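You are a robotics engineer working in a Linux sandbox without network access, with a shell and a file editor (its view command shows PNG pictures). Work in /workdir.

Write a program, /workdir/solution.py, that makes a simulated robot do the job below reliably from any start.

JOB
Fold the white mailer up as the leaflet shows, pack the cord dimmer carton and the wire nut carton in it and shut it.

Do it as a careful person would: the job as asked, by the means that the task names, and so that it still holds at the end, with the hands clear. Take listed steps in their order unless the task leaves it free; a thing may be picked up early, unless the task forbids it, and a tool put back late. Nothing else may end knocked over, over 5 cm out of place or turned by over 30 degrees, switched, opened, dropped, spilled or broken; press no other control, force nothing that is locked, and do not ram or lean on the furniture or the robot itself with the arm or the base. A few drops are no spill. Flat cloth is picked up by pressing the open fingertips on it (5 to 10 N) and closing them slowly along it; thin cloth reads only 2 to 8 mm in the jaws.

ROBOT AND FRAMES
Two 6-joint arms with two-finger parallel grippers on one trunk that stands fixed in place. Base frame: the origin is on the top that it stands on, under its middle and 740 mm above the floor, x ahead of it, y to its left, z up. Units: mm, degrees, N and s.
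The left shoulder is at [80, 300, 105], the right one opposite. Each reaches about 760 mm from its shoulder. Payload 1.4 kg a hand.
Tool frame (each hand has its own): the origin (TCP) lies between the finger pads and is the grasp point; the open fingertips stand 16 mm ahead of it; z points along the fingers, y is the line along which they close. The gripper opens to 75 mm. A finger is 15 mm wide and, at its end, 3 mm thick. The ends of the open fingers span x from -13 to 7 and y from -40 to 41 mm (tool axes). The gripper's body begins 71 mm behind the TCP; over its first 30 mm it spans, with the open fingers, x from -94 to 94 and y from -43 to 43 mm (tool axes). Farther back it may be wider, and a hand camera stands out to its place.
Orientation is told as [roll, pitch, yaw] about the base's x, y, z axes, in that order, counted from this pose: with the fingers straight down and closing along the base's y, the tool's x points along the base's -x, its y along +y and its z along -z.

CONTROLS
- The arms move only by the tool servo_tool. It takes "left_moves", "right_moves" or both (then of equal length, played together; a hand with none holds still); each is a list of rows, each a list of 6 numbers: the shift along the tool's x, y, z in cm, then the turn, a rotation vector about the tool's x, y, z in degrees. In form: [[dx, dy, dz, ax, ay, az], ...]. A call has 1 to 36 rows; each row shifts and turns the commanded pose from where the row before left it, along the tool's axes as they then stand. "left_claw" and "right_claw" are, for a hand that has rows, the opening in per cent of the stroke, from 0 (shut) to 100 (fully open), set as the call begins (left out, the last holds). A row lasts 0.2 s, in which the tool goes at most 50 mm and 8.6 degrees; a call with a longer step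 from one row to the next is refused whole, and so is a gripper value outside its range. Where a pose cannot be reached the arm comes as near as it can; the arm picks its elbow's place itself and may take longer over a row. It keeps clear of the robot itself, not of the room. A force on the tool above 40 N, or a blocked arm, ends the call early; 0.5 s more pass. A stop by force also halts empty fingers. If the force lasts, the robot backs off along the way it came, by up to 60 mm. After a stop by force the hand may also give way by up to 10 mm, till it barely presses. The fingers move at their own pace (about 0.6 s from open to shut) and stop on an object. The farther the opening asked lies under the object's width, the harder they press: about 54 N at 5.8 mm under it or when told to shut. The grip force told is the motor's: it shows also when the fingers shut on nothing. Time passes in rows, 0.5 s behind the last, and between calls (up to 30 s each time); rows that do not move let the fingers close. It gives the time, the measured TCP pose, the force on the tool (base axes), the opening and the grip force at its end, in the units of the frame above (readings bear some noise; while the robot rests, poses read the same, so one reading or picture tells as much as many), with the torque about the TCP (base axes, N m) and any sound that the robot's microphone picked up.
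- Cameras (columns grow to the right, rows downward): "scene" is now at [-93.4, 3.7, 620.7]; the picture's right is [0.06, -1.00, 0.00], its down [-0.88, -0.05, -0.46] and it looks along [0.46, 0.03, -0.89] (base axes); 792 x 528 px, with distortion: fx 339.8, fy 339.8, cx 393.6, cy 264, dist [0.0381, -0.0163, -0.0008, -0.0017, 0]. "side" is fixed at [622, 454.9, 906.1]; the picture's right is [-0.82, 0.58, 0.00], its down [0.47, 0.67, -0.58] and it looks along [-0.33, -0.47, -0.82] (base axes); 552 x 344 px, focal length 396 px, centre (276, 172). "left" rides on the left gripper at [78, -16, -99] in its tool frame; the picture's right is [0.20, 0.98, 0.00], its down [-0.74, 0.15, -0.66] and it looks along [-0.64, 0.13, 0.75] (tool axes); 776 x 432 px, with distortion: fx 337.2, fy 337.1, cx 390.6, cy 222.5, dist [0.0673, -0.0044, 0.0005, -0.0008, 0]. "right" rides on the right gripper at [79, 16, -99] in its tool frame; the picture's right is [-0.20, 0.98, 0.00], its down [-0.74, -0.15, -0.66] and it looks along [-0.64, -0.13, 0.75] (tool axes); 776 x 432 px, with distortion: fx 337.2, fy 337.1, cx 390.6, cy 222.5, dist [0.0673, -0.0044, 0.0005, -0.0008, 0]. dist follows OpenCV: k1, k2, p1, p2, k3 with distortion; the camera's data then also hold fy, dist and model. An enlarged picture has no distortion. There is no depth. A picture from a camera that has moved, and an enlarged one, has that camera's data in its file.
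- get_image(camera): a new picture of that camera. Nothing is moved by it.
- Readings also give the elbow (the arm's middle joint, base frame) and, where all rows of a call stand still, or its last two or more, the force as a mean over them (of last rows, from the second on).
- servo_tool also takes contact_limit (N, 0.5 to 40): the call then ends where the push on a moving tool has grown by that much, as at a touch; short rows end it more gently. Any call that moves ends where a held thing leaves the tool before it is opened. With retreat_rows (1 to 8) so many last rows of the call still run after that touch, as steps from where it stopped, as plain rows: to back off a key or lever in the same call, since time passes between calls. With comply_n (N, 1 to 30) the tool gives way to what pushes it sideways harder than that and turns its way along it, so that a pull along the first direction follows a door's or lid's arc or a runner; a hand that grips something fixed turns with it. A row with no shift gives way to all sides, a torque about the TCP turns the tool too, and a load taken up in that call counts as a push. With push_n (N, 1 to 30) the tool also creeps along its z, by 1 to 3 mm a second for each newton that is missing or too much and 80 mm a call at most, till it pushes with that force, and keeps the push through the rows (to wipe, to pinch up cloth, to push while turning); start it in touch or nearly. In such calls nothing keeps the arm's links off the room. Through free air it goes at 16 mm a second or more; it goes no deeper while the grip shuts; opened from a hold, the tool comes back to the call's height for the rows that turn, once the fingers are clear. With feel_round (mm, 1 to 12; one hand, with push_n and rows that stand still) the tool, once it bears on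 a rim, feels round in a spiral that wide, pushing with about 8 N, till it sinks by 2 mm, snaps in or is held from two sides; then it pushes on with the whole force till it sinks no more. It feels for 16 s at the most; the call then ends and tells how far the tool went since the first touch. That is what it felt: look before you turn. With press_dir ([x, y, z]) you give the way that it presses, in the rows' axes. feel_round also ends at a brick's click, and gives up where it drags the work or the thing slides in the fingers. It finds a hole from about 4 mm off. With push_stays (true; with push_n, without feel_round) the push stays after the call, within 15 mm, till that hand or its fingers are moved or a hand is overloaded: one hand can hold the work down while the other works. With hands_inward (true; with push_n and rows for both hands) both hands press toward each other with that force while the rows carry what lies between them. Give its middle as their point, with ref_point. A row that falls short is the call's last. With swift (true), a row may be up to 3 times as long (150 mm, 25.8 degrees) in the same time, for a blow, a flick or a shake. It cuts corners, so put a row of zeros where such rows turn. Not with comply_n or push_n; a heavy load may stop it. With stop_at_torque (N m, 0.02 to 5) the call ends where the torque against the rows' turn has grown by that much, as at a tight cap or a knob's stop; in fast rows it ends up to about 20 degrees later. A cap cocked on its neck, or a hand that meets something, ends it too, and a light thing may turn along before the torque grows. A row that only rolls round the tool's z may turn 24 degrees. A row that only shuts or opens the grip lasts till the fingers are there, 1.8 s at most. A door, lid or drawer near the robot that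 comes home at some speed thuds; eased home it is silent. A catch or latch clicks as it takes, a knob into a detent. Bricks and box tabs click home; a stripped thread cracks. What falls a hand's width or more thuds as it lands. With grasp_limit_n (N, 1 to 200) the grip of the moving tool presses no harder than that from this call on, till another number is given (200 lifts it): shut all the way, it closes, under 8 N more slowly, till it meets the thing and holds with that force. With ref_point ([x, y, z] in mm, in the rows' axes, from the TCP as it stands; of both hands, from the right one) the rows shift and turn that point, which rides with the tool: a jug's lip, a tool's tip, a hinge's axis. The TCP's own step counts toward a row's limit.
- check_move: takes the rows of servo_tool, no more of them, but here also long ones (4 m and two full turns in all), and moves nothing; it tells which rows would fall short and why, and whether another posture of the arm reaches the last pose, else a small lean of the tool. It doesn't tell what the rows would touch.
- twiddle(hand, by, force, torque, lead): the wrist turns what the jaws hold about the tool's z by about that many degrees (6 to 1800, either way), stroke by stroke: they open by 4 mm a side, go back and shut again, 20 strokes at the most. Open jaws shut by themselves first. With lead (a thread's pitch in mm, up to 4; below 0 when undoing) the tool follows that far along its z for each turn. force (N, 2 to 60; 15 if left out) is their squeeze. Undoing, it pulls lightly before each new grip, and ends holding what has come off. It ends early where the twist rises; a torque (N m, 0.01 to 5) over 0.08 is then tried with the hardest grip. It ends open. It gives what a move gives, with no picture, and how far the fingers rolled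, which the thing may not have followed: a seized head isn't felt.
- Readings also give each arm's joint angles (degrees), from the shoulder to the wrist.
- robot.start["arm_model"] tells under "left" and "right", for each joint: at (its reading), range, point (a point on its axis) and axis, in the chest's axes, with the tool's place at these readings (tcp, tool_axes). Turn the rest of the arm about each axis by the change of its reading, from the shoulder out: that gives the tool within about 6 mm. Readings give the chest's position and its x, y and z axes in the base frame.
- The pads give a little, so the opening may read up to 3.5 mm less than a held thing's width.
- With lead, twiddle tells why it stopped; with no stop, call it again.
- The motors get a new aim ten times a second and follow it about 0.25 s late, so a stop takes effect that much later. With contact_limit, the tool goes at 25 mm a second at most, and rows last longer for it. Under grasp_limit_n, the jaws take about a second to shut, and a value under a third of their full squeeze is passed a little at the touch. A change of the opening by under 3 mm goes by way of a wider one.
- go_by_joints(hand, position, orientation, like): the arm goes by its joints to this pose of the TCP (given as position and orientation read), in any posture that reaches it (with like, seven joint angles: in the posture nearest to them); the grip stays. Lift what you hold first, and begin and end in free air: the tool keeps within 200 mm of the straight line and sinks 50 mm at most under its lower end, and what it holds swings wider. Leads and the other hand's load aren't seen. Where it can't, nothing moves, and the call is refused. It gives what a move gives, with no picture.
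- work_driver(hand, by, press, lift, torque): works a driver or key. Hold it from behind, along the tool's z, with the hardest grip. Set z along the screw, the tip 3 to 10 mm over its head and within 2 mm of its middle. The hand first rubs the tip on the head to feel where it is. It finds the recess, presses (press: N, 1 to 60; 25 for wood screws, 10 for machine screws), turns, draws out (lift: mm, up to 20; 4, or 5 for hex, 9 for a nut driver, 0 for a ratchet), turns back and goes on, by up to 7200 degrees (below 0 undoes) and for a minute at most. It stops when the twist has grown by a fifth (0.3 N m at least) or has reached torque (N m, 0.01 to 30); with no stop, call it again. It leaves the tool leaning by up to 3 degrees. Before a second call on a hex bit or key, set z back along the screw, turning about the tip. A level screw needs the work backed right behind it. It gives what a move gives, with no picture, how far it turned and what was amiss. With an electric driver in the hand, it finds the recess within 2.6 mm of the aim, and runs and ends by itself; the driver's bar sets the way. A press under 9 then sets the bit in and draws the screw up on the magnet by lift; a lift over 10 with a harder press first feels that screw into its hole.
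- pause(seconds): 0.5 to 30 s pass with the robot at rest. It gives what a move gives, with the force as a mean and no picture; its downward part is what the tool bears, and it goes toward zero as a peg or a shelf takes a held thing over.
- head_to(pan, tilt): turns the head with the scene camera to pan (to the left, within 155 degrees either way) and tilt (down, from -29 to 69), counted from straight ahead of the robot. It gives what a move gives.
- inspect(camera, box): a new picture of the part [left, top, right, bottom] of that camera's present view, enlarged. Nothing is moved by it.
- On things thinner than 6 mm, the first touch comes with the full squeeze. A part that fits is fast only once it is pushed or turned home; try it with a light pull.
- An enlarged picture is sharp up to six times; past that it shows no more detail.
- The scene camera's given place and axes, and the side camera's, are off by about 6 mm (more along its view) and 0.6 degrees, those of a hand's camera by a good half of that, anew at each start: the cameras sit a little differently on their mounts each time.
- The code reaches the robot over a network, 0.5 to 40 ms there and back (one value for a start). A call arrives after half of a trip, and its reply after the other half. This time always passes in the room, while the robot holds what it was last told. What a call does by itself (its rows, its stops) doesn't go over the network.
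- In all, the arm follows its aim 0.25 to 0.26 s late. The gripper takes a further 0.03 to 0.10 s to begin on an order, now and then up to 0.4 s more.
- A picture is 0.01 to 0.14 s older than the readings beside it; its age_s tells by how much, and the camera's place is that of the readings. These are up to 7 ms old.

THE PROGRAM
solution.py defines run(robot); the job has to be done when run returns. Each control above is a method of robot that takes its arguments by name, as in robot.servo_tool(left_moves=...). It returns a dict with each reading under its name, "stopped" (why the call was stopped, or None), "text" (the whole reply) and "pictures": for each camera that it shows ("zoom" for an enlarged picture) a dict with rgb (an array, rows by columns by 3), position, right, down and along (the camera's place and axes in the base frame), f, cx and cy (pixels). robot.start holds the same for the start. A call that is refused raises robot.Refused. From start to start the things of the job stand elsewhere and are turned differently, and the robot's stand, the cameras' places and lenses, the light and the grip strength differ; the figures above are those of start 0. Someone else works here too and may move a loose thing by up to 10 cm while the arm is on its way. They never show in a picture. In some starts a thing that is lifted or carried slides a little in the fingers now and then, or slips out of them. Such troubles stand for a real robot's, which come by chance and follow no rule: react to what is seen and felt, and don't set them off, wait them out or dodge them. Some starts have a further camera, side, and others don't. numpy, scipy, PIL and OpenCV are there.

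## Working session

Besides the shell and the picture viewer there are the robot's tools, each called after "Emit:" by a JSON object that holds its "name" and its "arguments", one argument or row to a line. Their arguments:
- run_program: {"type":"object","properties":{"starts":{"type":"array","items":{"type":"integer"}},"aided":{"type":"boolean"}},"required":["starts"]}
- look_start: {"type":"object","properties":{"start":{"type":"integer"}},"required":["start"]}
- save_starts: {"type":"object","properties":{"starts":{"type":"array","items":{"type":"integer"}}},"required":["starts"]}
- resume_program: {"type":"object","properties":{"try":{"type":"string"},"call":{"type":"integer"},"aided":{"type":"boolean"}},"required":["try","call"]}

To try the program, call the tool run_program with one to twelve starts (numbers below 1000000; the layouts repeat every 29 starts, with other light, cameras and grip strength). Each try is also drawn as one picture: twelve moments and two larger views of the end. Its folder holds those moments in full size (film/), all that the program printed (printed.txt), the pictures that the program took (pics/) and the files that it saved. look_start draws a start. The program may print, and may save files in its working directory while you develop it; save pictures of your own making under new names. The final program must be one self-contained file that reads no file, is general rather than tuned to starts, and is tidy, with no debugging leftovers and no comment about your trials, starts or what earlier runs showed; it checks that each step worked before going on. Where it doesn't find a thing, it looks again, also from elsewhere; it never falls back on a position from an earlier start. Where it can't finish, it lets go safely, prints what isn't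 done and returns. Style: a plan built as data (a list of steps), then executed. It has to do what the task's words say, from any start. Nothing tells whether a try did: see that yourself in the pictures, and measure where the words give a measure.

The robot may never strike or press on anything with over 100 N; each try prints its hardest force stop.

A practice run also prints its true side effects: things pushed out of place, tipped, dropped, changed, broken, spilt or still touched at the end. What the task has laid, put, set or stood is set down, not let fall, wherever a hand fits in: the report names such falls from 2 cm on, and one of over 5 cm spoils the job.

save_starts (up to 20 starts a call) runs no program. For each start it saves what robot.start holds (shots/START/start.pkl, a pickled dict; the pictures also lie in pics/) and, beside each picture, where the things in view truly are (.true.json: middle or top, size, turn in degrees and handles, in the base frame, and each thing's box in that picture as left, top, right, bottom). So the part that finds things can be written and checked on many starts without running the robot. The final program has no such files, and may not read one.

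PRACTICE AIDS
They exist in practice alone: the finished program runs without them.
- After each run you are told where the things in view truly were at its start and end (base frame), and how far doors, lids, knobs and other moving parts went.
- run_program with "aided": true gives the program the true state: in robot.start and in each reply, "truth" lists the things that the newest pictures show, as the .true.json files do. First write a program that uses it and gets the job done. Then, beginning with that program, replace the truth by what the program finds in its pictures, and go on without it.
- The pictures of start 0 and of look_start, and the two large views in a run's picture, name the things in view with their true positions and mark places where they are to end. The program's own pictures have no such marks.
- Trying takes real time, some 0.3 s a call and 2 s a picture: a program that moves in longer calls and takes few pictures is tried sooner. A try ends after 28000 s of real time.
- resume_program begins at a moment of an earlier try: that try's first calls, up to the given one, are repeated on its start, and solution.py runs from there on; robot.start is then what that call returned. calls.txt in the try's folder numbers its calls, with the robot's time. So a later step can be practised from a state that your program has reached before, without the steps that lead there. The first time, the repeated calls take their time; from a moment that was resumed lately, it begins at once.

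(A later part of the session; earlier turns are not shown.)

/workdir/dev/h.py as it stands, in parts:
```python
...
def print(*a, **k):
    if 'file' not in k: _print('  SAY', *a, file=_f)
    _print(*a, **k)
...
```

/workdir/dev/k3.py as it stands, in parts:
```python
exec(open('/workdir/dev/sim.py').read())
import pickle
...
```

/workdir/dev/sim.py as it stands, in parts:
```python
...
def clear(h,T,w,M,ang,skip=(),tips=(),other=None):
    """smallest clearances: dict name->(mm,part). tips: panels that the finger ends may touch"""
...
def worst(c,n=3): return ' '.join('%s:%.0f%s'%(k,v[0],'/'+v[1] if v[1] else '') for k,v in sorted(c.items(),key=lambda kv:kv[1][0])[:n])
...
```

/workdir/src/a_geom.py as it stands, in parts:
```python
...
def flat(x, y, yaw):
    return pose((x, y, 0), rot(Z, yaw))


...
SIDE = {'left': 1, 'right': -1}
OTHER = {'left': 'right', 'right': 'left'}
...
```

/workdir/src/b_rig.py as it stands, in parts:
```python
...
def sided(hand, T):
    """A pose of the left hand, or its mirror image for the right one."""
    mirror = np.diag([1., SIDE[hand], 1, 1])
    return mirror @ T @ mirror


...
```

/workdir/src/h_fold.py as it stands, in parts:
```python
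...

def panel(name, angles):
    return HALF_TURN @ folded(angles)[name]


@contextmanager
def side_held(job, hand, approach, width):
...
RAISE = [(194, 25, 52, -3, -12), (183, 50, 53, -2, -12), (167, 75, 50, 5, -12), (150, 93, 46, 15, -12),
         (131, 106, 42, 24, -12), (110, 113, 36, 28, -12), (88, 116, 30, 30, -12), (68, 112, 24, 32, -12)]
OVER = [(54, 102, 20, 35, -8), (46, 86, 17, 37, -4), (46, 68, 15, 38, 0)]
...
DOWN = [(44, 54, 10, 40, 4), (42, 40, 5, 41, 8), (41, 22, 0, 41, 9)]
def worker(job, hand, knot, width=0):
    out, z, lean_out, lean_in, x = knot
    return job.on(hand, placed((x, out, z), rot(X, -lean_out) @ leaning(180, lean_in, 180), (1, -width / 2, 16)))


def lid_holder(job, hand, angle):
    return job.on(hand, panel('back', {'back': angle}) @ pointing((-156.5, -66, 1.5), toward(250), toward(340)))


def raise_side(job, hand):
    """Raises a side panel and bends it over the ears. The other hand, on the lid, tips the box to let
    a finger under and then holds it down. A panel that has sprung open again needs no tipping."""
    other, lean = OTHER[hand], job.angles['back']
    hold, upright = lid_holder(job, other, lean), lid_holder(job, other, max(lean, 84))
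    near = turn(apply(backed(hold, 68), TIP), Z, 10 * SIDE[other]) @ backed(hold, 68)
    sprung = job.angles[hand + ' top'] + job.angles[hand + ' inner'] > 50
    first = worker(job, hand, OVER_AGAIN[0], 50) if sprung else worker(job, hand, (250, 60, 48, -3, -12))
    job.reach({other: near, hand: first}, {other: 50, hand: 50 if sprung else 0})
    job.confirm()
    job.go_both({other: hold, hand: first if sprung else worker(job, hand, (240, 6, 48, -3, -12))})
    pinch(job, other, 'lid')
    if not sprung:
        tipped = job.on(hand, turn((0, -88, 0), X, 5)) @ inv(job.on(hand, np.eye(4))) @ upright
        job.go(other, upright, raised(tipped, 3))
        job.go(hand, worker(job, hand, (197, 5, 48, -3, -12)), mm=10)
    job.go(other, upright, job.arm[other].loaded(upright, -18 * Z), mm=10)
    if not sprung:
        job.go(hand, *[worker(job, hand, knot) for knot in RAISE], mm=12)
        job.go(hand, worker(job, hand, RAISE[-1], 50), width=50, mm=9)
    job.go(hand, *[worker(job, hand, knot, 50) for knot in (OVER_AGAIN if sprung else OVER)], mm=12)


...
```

```bash
cd /workdir; awk '/STEP 15 /{p=1} /STEP 16 /{p=0} p' runs/077_start117/log.txt | grep -v ANCHOR | cut -c1-200 | head -48; echo; awk '/STEP 15 /{p=1} /STEP 16 /{p=0} p' runs/077_start110/log.txt | grep -v ANCHOR | cut -c1-200 | sed -n 2,24p; python3 dev/sides.py 077 2>&1 | head -40; cat dev/sides.py
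```

```text
STEP 15 roll the left side wall in t=415.2
 419.8 job.reach({other: near, hand: first},  l [  11 -252   60] lag[-1 -2  0] F2 w0.0 r [-111  131  115] lag[0 1 0] F1 w50.1 M(296 2 2 -180 t0) lefrea=88 lebaea=88 fr=88 ba=62 ribaea=89 rifrea=88
 421.9 job.go_both({other: hold, hand: first  l [  11 -242    7] lag[-1 -2  1] F1 w0.0 r [-100   67   95] lag[0 1 1] F2 w50.1 M(296 2 2 -180 t0) 
 423.4 pinch(job, other, 'lid')               r [-100   67   95] lag[0 1 1] F2 w2.1 M(296 2 2 -180 t0) 
 425.1 job.go(other, upright, raised(tipped,  r [-63  77 110] lag[-1  2  0] F2 w2.1 M(294 0 10 -180 t4) ba=82 riou=3
 426.6 job.go(hand, worker(job, hand, (197, 5 l [  10 -201    3] lag[-2 -4 -2] F3 w0.0 M(296 -4 7 -180 t4) 
 428.6 job.go(other, upright, job.arm[other]. r [-64  71 101] lag[ -5 -16  32] F18 w2.1 M(296 -3 2 -180 t0) lein=5 leto=5 leou=5 li=4
 433.1 job.go(hand, *[worker(job, hand, knot) l [ 11 -72 111] lag[-1 -4 -1] F3 w0.0 M(296 -2 2 -180 t0) lein=9 leto=11 leou=90 lebaea=90 ba=80
 434.2 job.go(hand, worker(job, hand, RAISE[- l [ 10 -93 102] lag[-2 -2  0] F1 w50.1 M(296 -2 2 -180 t0) leto=15
 435.9 job.go(hand, *[worker(job, hand, knot, l [  1 -68  64] lag[1 2 2] F4 w50.4 M(296 -2 2 -180 t0) lein=26 leto=66
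 436.7 job.go(other, job.arm[other].loaded(li r [-51  69 103] lag[-15 -10  22] F12 w2.1 M(291 0 2 -181 t0) li=12
 438.4 job.go(hand, *[worker(job, hand, knot, l [-12 -63  25] lag[-3  3  3] F2 w50.4 M(291 0 2 -181 t0) lein=67 leto=70
 439.3 job.go(hand, worker(job, hand, (59, 20 l [-13 -73  22] lag[-4  2  2] F1 w32.1 M(290 0 2 -181 t0) lein=83 ba=83 li=8
 440.5 job.go(hand, astride(21), width=0)     l [-11 -84  23] lag[-2  1  2] F3 w8.4 M(290 0 2 -181 t0) lein=111
 441.7 job.grip(hand, 0, 8)                   l [-11 -84  23] lag[-2  1  2] F3 w9.0 M(290 0 2 -181 t0) 
 443.0 job.go(hand, astride(10), mm=3)        l [-13 -84  17] lag[-4  1  7] F15 w9.3 M(290 0 2 -181 t0) 
 444.2 job.go(hand, astride(14), width=30, gr l [-12 -84  16] lag[-3  1  2] F1 w30.3 M(290 0 2 -181 t0) lein=104 leto=65 li=6
 445.7 job.go(hand, worker(job, hand, (59, 20 l [-11 -73  21] lag[-2  2  1] F1 w32.4 M(290 0 2 -181 t0) lein=98 leto=59 leou=88
 446.4 job.go(hand, astride(21), width=0)     l [-11 -84  22] lag[-2  1  1] F2 w8.4 M(289 0 3 -181 t2) lein=116 leto=64 ba=85
 447.5 job.grip(hand, 0, 8)                   l [-11 -84  22] lag[-2  1  1] F2 w9.0 M(289 0 3 -181 t2) 
 448.9 job.go(hand, astride(10), mm=3)        l [-12 -85  17] lag[-3  0  7] F15 w9.0 M(289 1 2 -181 t0) 
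 449.6 job.go(hand, astride(14), width=30, gr l [-12 -84  16] lag[-3  1  2] F2 w30.3 M(289 1 2 -181 t0) lein=108 leto=61
 450.7 job.go(hand, backed(job.goal(hand), 80 l [ 39 -87  77] lag[-2 -2  1] F1 w30.0 M(286 1 2 -180 t0) lein=69 leto=40 leou=66 lebaea=88 li=3
 454.1 job.go(hand, on_top(100), width=0)     l [ -1 -85 101] lag[-1 -1  1] F2 w0.0 M(286 1 2 -180 t0) lein=67 leou=52
 455.5 job.go(hand, on_top(69), on_top(66), j l [  2 -84  65] lag[-20  -4  15] F21 w0.0 M(286 1 2 -180 t0) lein=80 leou=49
 457.8 job.go(other, lid_holder(job, other, 9 r [-55  67 106] lag[9 1 0] F6 w2.1 M(287 1 2 -179 t0) lebaea=90 li=-7
 459.3 job.grip(other, 44)                    r [-62  66 107] lag[3 0 2] F2 w44.1 M(287 1 2 -179 t0) 
 460.5 job.go(other, backed(lid_holder(job, o r [-62 134 131] lag[1 0 0] F1 w44.1 M(287 1 2 -179 t0) lefrea=90
 461.6 job.go(hand, on_top(66), on_top(100))  l [ -2 -85 100] lag[-2 -2  0] F1 w0.0 M(287 1 2 -179 t0) lein=67 lefrea=88 lebaea=88 ba=80
 462.3 self.go(hand, T, width=max(self.width( l [ -3 -87 101] lag[-2 -1  1] F1 w26.1 M(287 1 2 -179 t0) 
 463.8 self.go(hand, next((way for way in way l [ 19 -86 167] lag[-1 -1  0] F1 w26.1 M(287 1 2 -179 t0) 
 465.1 self.go(hand, T, width=max(self.width( r [-62 135 132] lag[0 0 1] F1 w52.2 M(287 1 2 -179 t0) 
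 466.6 self.go(hand, next((way for way in way r [-62 135 191] lag[0 0 0] F1 w52.2 M(287 1 2 -179 t0) 
 469.5 self.park()                            l [  19 -300  151] lag[ 0 -2  1] F0 w26.1 r [ 18 302 150] lag[0 0 0] F1 w52.2 M(287 1 2 -179 t0) 
  SAY roll the left side wall in: the tab did not click into its slot; trying again
  LOOK cpu2.3 box(279.0 0.2 -179.6) err(0.6 0.0 -0.6) lein=85/67 leto=102/38 leou=92/49
 474.8 job.reach({other: near, hand: first},  l [  12 -158   67] lag[ 0 -1  1] F2 w50.1 r [-74 131 128] lag[1 1 1] F1 w50.1 M(287 1 2 -179 t0) 
 476.9 job.go_both({other: hold, hand: first  l [  12 -158   67] lag[ 0 -2  1] F1 w50.1 r [-71  65 107] lag[ 0 -1  2] F2 w50.1 M(287 1 2 -179 t0) 
 478.2 pinch(job, other, 'lid')               r [-71  66 106] lag[0 0 1] F1 w2.1 M(287 1 2 -179 t0) 
 479.7 job.go(other, upright, job.arm[other]. r [-63  68 102] lag[ -4 -19  33] F16 w2.1 M(286 0 2 -179 t0) li=3
 482.7 job.go(hand, *[worker(job, hand, knot, l [  1 -74  61] lag[ 1 -4  0] F2 w50.1 M(287 0 2 -180 t1) lein=70 leou=81 ba=82
 483.4 job.go(other, job.arm[other].loaded(li r [-47  68 104] lag[-11 -11  23] F15 w2.1 M(287 0 2 -180 t0) ba=92
 485.1 job.go(hand, *[worker(job, hand, knot, l [-12 -67  24] lag[-3 -1  2] F2 w50.1 M(287 1 2 -180 t0) lein=94 leto=46 leou=86
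 486.5 job.go(hand, worker(job, hand, (59, 20 l [-11 -75  22] lag[-2  0  2] F1 w31.8 M(287 0 2 -180 t0) lein=102 leto=55 leou=88
 487.8 job.go(hand, astride(21), width=0)     l [-11 -85  22] lag[-2  0  1] F3 w8.4 M(287 0 2 -180 t0) lein=118 leto=62 lebaea=90
 488.9 job.grip(hand, 0, 8)                   l [-11 -85  22] lag[-2  0  1] F2 w9.0 M(287 0 2 -180 t0) 
 490.2 job.go(hand, astride(10), mm=3)        l [-12 -85  17] lag[-3  0  7] F16 w9.0 M(287 1 2 -180 t0) 
 491.5 job.go(hand, astride(14), width=30, gr l [-11 -84  16] lag[-2  1  2] F1 w30.0 M(287 1 2 -180 t0) lein=108

 446.7 job.reach({other: near, hand: first},  l [  12 -249   60] lag[0 1 0] F1 w0.0 r [-110  131  116] lag[1 1 1] F1 w50.1 M(283 -4 2 -181 t0) rifrea=88 lebaea=87 lefrea=88 fr=88 ribaea=90 ba=62
 448.6 job.go_both({other: hold, hand: first  l [  12 -240    6] lag[0 0 0] F1 w0.0 r [-100   66   95] lag[0 0 0] F1 w50.1 M(283 -4 2 -181 t0) 
 450.2 pinch(job, other, 'lid')               r [-100   66   95] lag[0 0 0] F0 w2.4 M(283 -4 2 -181 t0) 
 451.7 job.go(other, upright, raised(tipped,  r [-63  76 109] lag[-1  0 -1] F2 w2.4 M(282 -6 10 -181 t5) riou=4 ba=82
 453.3 job.go(hand, worker(job, hand, (197, 5 l [  11 -200    3] lag[-1 -3 -2] F9 w0.0 M(283 -11 7 -181 t4) 
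 455.2 job.go(other, upright, job.arm[other]. r [-66  70 101] lag[ -7 -17  32] F19 w2.4 M(283 -9 2 -181 t0) lein=5 leto=5 leou=6 ba=79 li=6
 459.8 job.go(hand, *[worker(job, hand, knot) l [ 12 -71 111] lag[ 0 -3 -1] F2 w0.0 M(283 -8 2 -181 t0) lein=10 leto=12 leou=90 lebaea=90
 460.9 job.go(hand, worker(job, hand, RAISE[- l [ 10 -91 103] lag[-2  0  1] F1 w49.8 M(283 -8 2 -181 t0) leto=17
 462.6 job.go(hand, *[worker(job, hand, knot, l [  1 -67  63] lag[1 3 2] F3 w49.8 M(283 -8 2 -181 t0) lein=36 leto=57
 463.4 job.go(other, job.arm[other].loaded(li r [-49  69 103] lag[-13 -10  22] F17 w2.4 M(283 -8 2 -181 t0) ba=90
 465.2 job.go(hand, *[worker(job, hand, knot, l [-11 -62  24] lag[-2  4  2] F1 w49.8 M(283 -7 2 -181 t0) leto=99
 466.1 job.go(hand, worker(job, hand, (59, 20 l [-12 -72  23] lag[-3  3  3] F1 w32.1 M(283 -7 2 -181 t0) lein=54
 466.8 job.go(hand, astride(21), width=0)     l [-12 -84  24] lag[-3  1  3] F4 w8.4 M(283 -7 2 -181 t0) lein=112 leto=68
 467.9 job.grip(hand, 0, 8)                   l [-12 -84  24] lag[-3  1  3] F1 w9.0 M(283 -7 2 -181 t0) 
   TEXT heard: click
 469.8 job.go(hand, astride(10), mm=3)        l [-14 -84  17] lag[-5  1  7] F14 w9.3 M(283 -7 2 -181 t0) lein=97 leto=84
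 470.5 job.go(hand, astride(14), width=30, gr l [-10 -85  14] lag[-1  0  0] F1 w30.3 M(283 -7 2 -181 t0) 
 471.6 job.go(hand, backed(job.goal(hand), 80 l [ 41 -85  75] lag[ 0  0 -1] F2 w30.3 M(283 -7 2 -181 t0) 
 474.9 job.go(hand, on_top(100), width=0)     l [ -1 -82 100] lag[-1  2  0] F1 w0.0 M(283 -7 2 -181 t0) 
 476.3 job.go(hand, on_top(69), on_top(66), j l [  2 -83  64] lag[-20  -3  14] F21 w0.0 M(283 -7 2 -181 t0) lein=88 leto=91
 478.6 job.go(other, lid_holder(job, other, 9 r [-63  67 106] lag[1 1 1] F2 w2.4 M(283 -7 2 -181 t0) ba=84
 480.1 job.grip(other, 44)                    r [-64  67 106] lag[1 1 1] F1 w44.4 M(283 -7 2 -181 t0) 
 481.2 job.go(other, backed(lid_holder(job, o r [-63 136 131] lag[0 2 0] F2 w44.4 M(283 -7 2 -181 t0) 
077_start103 le fr89 ba87 lag[-1 3 2] |SQ 69/111 w8.5 |EASE  w8.5 |EASE  w9.2 |SL 73/108 w9.2 F11 |OP 73/108 fr89 ba87 lag[ 0 2 -1] |SQ 73/108 w8.5 |EASE  w9.2 |SL 73/108 w9.2 F12 |OP 73/106 |BK 73/106 |*PR 90/89
077_start103 ri fr88 ba91 lag[-3 0 1] |SQ 68/112 w8.5 |EASE  w8.8 |*SL 82/98 w9.2 F12 |OP 82/98 |BK 82/98 |PR 91/88
077_start105 le fr88 ba89 lag[-2 1 3] |SQ 70/110 w8.5 |EASE  w9.2 |*SL 83/98 w9.2 F14 |OP 83/98 |BK 83/98 |PR 92/88
077_start105 ri fr88 ba91 lag[-5 -2 1] |SQ 66/114 w8.5 |EASE  w8.8 |*SL 81/100 w9.5 F8 |OP 81/100 |BK 81/100 |PR 91/88
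077_start108 le fr88 ba91 lag[-3 0 3] |SQ 68/112 w8.4 |EASE  w8.9 |*SL 83/98 w9.2 F14 |OP 83/98 |BK 83/98 |PR 91/88
077_start108 ri fr88 ba91 lag[-4 -2 2] |SQ 70/110 w8.4 |EASE  w9.2 |*SL 82/98 w9.2 F13 |OP 82/98 |BK 82/98 |PR 92/88
077_start109 le fr89 ba91 lag[-3 2 2] |SQ 72/108 w8.5 |EASE  w9.1 |*SL 81/100 w9.4 F13 |OP 81/100 |BK 81/100 |PR 91/88
077_start109 ri fr89 ba91 lag[-4 -2 2] |SQ 68/112 w8.8 |EASE  w9.0 |*SL 80/100 w9.2 F12 |OP 80/100 |BK 80/100 |PR 91/89
077_start110 le fr88 ba90 lag[-3 1 3] |SQ 68/112 w8.4 |EASE  w9.0 |*SL 84/97 w9.3 F14 |OP 84/97 |BK 84/97 |PR 91/88
077_start110 ri fr88 ba91 lag[-3 -1 4] |SQ 68/112 w8.4 |EASE  w9.0 |*SL 83/98 w9.3 F16 |OP 83/98 |BK 83/98 |PR 91/88
077_start111 le fr88 ba85 lag[-3 2 1] |SQ 68/112 w8.8 |EASE  w8.8 |EASE  w9.2 |SL 79/101 w9.2 F12 |OP 79/101 fr88 ba88 lag[ 0 1 -1] |SQ 79/101 w8.5 |EASE  w9.2 |SL 79/101 w9.2 F11 |OP 79/101 |BK 79/101 |*PR 91/88
077_start111 ri fr88 ba91 lag[-3 -1 2] |SQ 71/110 w8.5 |EASE  w9.2 |*SL 81/99 w9.2 F13 |OP 81/99 |BK 81/99 |PR 92/87
077_start112 le fr87 ba88 lag[-2 2 3] |SQ 70/110 w8.4 |EASE  w9.0 |*SL 84/97 w9.5 F13 |OP 84/97 |BK 84/97 |PR 92/88
077_start112 ri fr87 ba91 lag[-2 -2 3] |SQ 68/112 w8.4 |EASE  w9.0 |*SL 81/99 w9.5 F13 |OP 81/99 |BK 81/99 |PR 90/89
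077_start113 le fr88 ba90 lag[-2 2 4] |SQ 67/113 w8.5 |EASE  w9.1 |*SL 82/98 w9.2 F12 |OP 82/98 |BK 82/98 |PR 91/89
077_start113 ri fr88 ba91 lag[-3 -2 5] |SQ 70/110 w8.5 |EASE  w9.1 |*SL 81/99 w9.2 F13 |OP 81/99 |BK 81/99 |PR 90/89
077_start114 le fr88 ba87 lag[-2 0 2] |SQ 68/112 w8.5 |EASE  w9.1 |*SL 82/98 w9.3 F11 |OP 82/98 |BK 82/98 |PR 90/89
077_start114 ri fr88 ba91 lag[-2 -2 3] |SQ 71/109 w8.6 |EASE  w9.1 |*SL 83/98 w9.5 F13 |OP 83/98 |BK 83/98 |PR 92/88
077_start115 le fr87 ba91 lag[-3 1 4] |SQ 68/112 w8.4 |EASE  w9.0 |*SL 81/100 w9.5 F14 |OP 81/100 |BK 81/100 |PR 90/89
077_start115 ri fr87 ba91 lag[-2 -2 3] |SQ 67/113 w8.7 |EASE  w9.0 |*SL 82/99 w9.5 F13 |OP 82/99 |BK 82/99 |PR 91/88
077_start117 le fr88 ba83 lag[-2 1 2] |SQ 70/111 w8.4 |EASE  w9.0 |SL 70/111 w9.3 F15 |OP 65/104 fr88 ba85 lag[-2 1 1] |SQ 64/116 w8.4 |EASE  w9.0 |SL 64/116 w9.0 F15 |OP 61/108 |BK 40/67 |PR 40/80
import re,glob,sys
for f in sorted(sum([glob.glob('/workdir/runs/%s*/log.txt'%r) for r in sys.argv[1:]],[])):
    A={}; on=None; out=''; click=False
    for l in open(f):
        m=re.match(r'STEP \d+ roll the (\w+)',l)
        if l.startswith('STEP') or 'SAY' in l:
            if out: print(out)
            out=''; on=m and m[1][:2]
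            if on: out='%s %s'%(f[14:-8],on)
        if not on: continue
        if 'click' in l: click=True
        if 'LOOK' in l or 'M(' not in l: continue
        A.update({k:int(v) for k,v in re.findall(r' (\w+)=(-?\d+)',l)})
        w=re.search(r' F(\d+) w([\d.]+)',l); tag=None
        for key,t in (('astride(21)','SQ'),('hand, 0, 8','EASE'),('astride(10)','SL'),('astride(14)','OP'),('on_top(100), w','BK'),('on_top(69)','PR')):
            if key in l: tag=t
        if tag=='SQ': out+=' fr%d ba%d lag%s'%(A['fr'],A['ba'],re.search(r'lag(\[.*?\])',l)[1].replace('  ',' '))
        if tag: out+=' |%s%s %s%s'%('*' if click else '',tag,'%d/%d'%(A.get(on+'to',0),A.get(on+'in',0)) if tag!='EASE' else '',' w%s'%w[2]+(' F'+w[1] if tag=='SL' else '') if tag in('SQ','EASE','SL') else ''); click=False
    if out: print(out)
```

```bash
cd /workdir; cat > dev/k4.py <<'E'
exec(open('/workdir/dev/sim.py').read())
src=open('/workdir/src/h_fold.py').read(); exec(src[src.index('RAISE ='):src.index('def raise_side')]); exec(src[src.index('def panel('):src.index('@contextmanager')])
HALF_TURN=flat(0,0,180)
class J:
    box=flat(285,0,180)
    def on(s,hand,T): return s.box@HALF_TURN@sided(hand,T)
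job=J()
for hand in ['left']:
  for ba in (80,85,91):
    print('back',ba)
    for knot,w in [(k,0) for k in RAISE[2:]]+[(RAISE[-1],50)]+[(k,50) for k in OVER+DOWN]:
        ang={'front':88,'back':ba,**{h+' '+e+' ear':88 for h in SIDE for e in ('front','back')}}
        c=clear(hand,worker(job,hand,knot,w),w,job.box,ang,skip=[hand+' '+n for n in ('outer','top','inner')],other=(lid_holder(job,OTHER[hand],ba),2))
        print('  ',knot,w,worst(c,4))
E
python3 dev/k4.py; for s in 103 111 114 109; do awk '/STEP 15 /{p=1} /STEP 16 /{p=0} p' runs/077_start$s/log.txt | grep -v ANCHOR | cut -c1-200 | sed -n 7,14p; echo; done
```

```text
back 80
   (167, 75, 50, 5, -12) 0 joints:38 left wing:74/body left front ear:80/f-0 left back ear:82/f-0
   (150, 93, 46, 15, -12) 0 joints:38 left front ear:69/f-0 left wing:71/body front:72/f-0
   (131, 106, 42, 24, -12) 0 joints:34 front:56/f-0 left front ear:60/f-0 left back ear:70/f+0
   (110, 113, 36, 28, -12) 0 joints:37 left front ear:53/f+0 front:57/f+0 left back ear:66/f+0
   (88, 116, 30, 30, -12) 0 joints:42 left front ear:51/f+0 front:59/f+0 left back ear:65/f+0
   (68, 112, 24, 32, -12) 0 joints:46 left front ear:49/f+0 front:56/f+0 flap:62/f-2
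   (68, 112, 24, 32, -12) 50 left front ear:39/f+0 joints:41 front:45/f+0 left back ear:49/f+0
   (54, 102, 20, 35, -8) 50 left front ear:28/f+0 left back ear:36/f+0 front:41/f+0 joints:42
   (46, 86, 17, 37, -4) 50 left front ear:16/f+0 left back ear:22/f+0 front:35/f+0 joints:42
   (46, 68, 15, 38, 0) 50 left front ear:6/f+0 left back ear:11/f+0 front:29/f+1 joints:40
   (44, 54, 10, 40, 4) 50 left front ear:6/f+0 left back ear:7/f+0 front:25/f+2 floor:39/f+0
   (42, 40, 5, 41, 8) 50 left back ear:4/f+0 left front ear:4/f+0 front:20/f+2 floor:29/f+0
   (41, 22, 0, 41, 9) 50 left back ear:3/f+0 left front ear:3/f+1 front:12/f-2 floor:15/f-0
back 85
   (167, 75, 50, 5, -12) 0 joints:38 left wing:70/f-0 left front ear:80/f-0 left back ear:83/f-0
   (150, 93, 46, 15, -12) 0 joints:38 left wing:64/f-0 left front ear:69/f-0 front:72/f-0
   (131, 106, 42, 24, -12) 0 joints:34 front:56/f-0 left front ear:60/f-0 left wing:61/f-1
   (110, 113, 36, 28, -12) 0 joints:37 left front ear:53/f+0 front:57/f+0 left wing:60/f+1
   (88, 116, 30, 30, -12) 0 joints:42 left front ear:51/f+0 front:59/f+0 flap:60/body
   (68, 112, 24, 32, -12) 0 joints:46 flap:46/f-2 left front ear:49/f+0 front:56/f+0
   (68, 112, 24, 32, -12) 50 left front ear:39/f+0 joints:41 front:45/f+0 flap:46/f-2
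   (54, 102, 20, 35, -8) 50 left front ear:28/f+0 left back ear:38/f+0 flap:40/f-2 front:41/f+0
   (46, 86, 17, 37, -4) 50 left front ear:16/f+0 left back ear:23/f+0 front:35/f+0 flap:38/f-2
   (46, 68, 15, 38, 0) 50 left front ear:6/f+0 left back ear:10/f+0 front:29/f+1 flap:35/f-2
   (44, 54, 10, 40, 4) 50 left back ear:6/f+0 left front ear:6/f+0 front:25/f+2 flap:34/f-2
   (42, 40, 5, 41, 8) 50 left back ear:4/f+0 left front ear:4/f+0 front:20/f+2 floor:29/f+0
   (41, 22, 0, 41, 9) 50 left back ear:3/f+0 left front ear:3/f+1 front:12/f-2 floor:15/f-0
back 91
   (167, 75, 50, 5, -12) 0 joints:38 left wing:64/f-0 left front ear:80/f-0 left back ear:84/f-0
   (150, 93, 46, 15, -12) 0 joints:38 left wing:55/f-0 left front ear:69/f-0 front:72/f-0
   (131, 106, 42, 24, -12) 0 joints:34 left wing:47/f-1 front:56/f-0 left front ear:60/f-0
   (110, 113, 36, 28, -12) 0 joints:37 left wing:46/f+1 left front ear:53/f+0 front:57/f+0
   (88, 116, 30, 30, -12) 0 joints:42 left wing:47/f+1 flap:49/body lid:50/f-2
   (68, 112, 24, 32, -12) 0 flap:29/body lid:46/f-1 joints:46 left wing:47/f+1
   (68, 112, 24, 32, -12) 50 flap:30/f-2 left front ear:39/f+0 joints:41 front:45/f+0
   (54, 102, 20, 35, -8) 50 flap:18/f-2 left front ear:28/f+0 left back ear:40/f+0 front:41/f+0
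   (46, 86, 17, 37, -4) 50 left front ear:16/f+0 flap:17/f-2 left back ear:25/f+0 lid:34/f-2
   (46, 68, 15, 38, 0) 50 left front ear:6/f+0 left back ear:10/f+0 flap:16/f-2 lid:24/f-2
   (44, 54, 10, 40, 4) 50 left back ear:5/f+0 left front ear:6/f+0 flap:16/f-2 lid:18/f-2
   (42, 40, 5, 41, 8) 50 left back ear:3/f+0 left front ear:4/f+0 lid:15/f-2 flap:15/f-2
   (41, 22, 0, 41, 9) 50 left back ear:3/f+0 left front ear:3/f+1 front:12/f-2 left wing:14/f+2
 485.5 job.go(other, upright, job.arm[other]. r [-64  71  99] lag[ -5 -17  29] F17 w2.4 M(290 0 2 -180 t0) leou=6 leto=5 lein=5 li=4
 490.0 job.go(hand, *[worker(job, hand, knot) l [ 13 -72 110] lag[ 1 -4 -2] F2 w0.0 M(290 0 2 -180 t0) leou=90 leto=11 lein=9
 491.1 job.go(hand, worker(job, hand, RAISE[- l [ 12 -93 100] lag[ 0 -2 -2] F2 w50.0 M(290 0 2 -180 t0) leto=16
 492.9 job.go(hand, *[worker(job, hand, knot, l [  0 -67  64] lag[0 3 2] F4 w50.0 M(290 0 2 -180 t0) leto=69 lein=24
 493.7 job.go(other, job.arm[other].loaded(li r [-53  70 100] lag[-17  -9  19] F13 w2.4 M(287 2 2 -182 t0) li=11
 495.6 job.go(hand, *[worker(job, hand, knot, l [-12 -61  25] lag[-3  5  3] F2 w50.0 M(287 2 2 -182 t0) leto=76 lein=63
 496.6 job.go(hand, worker(job, hand, (59, 20 l [-12 -72  22] lag[-3  3  2] F1 w32.0 M(286 2 2 -181 t0) ba=84 leou=88 leto=81 lein=75 li=6
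 497.8 job.go(hand, astride(21), width=0)     l [-10 -82  23] lag[-1  3  2] F2 w8.5 M(285 2 2 -181 t0) ba=87 leto=69 lein=111 li=4

 454.2 job.go(other, upright, job.arm[other]. r [-63  69 101] lag[ -4 -18  32] F18 w2.4 M(294 -5 2 -182 t0) lein=5 leto=6 leou=6
 458.7 job.go(hand, *[worker(job, hand, knot) l [ 11 -70 110] lag[-1 -2 -2] F2 w0.0 M(294 -5 2 -182 t0) lefrea=90 lein=10 leto=12 leou=90 li=4 ba=81
 459.8 job.go(hand, worker(job, hand, RAISE[- l [ 10 -93 101] lag[-2 -2 -1] F1 w49.6 M(294 -5 2 -182 t0) 
 461.6 job.go(hand, *[worker(job, hand, knot, l [  1 -68  64] lag[1 2 3] F3 w50.0 M(294 -5 2 -182 t0) lein=20 leto=70
 462.3 job.go(other, job.arm[other].loaded(li r [-53  68 103] lag[-17 -11  22] F10 w2.4 M(291 -3 2 -183 t0) li=12
 464.2 job.go(hand, *[worker(job, hand, knot, l [-12 -62  23] lag[-3  4  1] F1 w50.0 M(291 -3 2 -183 t0) lein=60 leto=78
 465.1 job.go(hand, worker(job, hand, (59, 20 l [-12 -72  21] lag[-3  3  1] F2 w32.0 M(291 -3 2 -183 t0) lein=63 leto=93 li=6 ba=85
 466.3 job.go(hand, astride(21), width=0)     l [-12 -83  22] lag[-3  2  1] F0 w8.8 M(291 -3 2 -183 t0) lein=112 leto=68

 464.7 job.go(other, upright, job.arm[other]. r [-66  71 100] lag[ -7 -17  31] F16 w2.3 M(293 -6 2 -181 t0) lein=4 leou=8 leto=5 li=5
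 469.3 job.go(hand, *[worker(job, hand, knot) l [ 10 -71 112] lag[-2 -3  0] F2 w0.0 M(293 -6 2 -181 t0) lein=10 leou=90 leto=12 lebaea=90
 470.4 job.go(hand, worker(job, hand, RAISE[- l [ 11 -93 102] lag[-1 -2  0] F2 w49.5 M(293 -6 2 -181 t0) leto=16
 472.1 job.go(hand, *[worker(job, hand, knot, l [  0 -67  64] lag[0 3 2] F3 w49.6 M(293 -6 2 -181 t0) lein=27 leto=63
 472.8 job.go(other, job.arm[other].loaded(li r [-47  69 102] lag[-11 -10  21] F11 w2.3 M(287 -4 2 -182 t0) ba=87 leto=66
 474.5 job.go(hand, *[worker(job, hand, knot, l [-12 -64  24] lag[-3  2  2] F1 w49.8 M(287 -4 2 -182 t0) lein=40 leto=98
 476.0 job.go(hand, worker(job, hand, (59, 20 l [-11 -74  22] lag[-2  1  2] F3 w32.4 M(287 -4 2 -182 t0) lein=58
 477.2 job.go(hand, astride(21), width=0)     l [-11 -85  23] lag[-2  0  2] F4 w8.5 M(287 -4 2 -182 t0) lein=112 leto=68

 473.2 job.go(other, upright, job.arm[other]. r [-65  71 101] lag[ -6 -17  31] F16 w2.3 M(293 -3 2 -180 t0) lein=4 leto=4 leou=5 li=5 ba=80
 477.8 job.go(hand, *[worker(job, hand, knot) l [ 12 -71 110] lag[ 0 -3 -2] F3 w0.0 M(293 -3 2 -180 t0) lein=10 leto=12 lebaea=90 leou=90 lefrea=90
 478.9 job.go(hand, worker(job, hand, RAISE[- l [ 12 -92 100] lag[ 0 -1 -2] F1 w50.3 M(293 -3 2 -180 t0) leto=17
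 480.6 job.go(hand, *[worker(job, hand, knot, l [  1 -67  62] lag[1 3 1] F3 w50.4 M(293 -3 2 -180 t0) lein=32 leto=63
 481.3 job.go(other, job.arm[other].loaded(li r [-48  69 103] lag[-12 -10  22] F15 w2.3 M(293 -3 2 -180 t0) ba=91
 483.0 job.go(hand, *[worker(job, hand, knot, l [-11 -62  24] lag[-2  4  2] F4 w50.4 M(293 -2 2 -180 t0) lein=40 leto=98
 483.9 job.go(hand, worker(job, hand, (59, 20 l [-12 -73  21] lag[-3  2  1] F2 w29.9 M(293 -2 2 -180 t0) lein=58
 485.1 job.go(hand, astride(21), width=0)     l [-12 -83  23] lag[-3  2  2] F1 w8.5 M(293 -2 2 -180 t0) lein=108 leto=72
```

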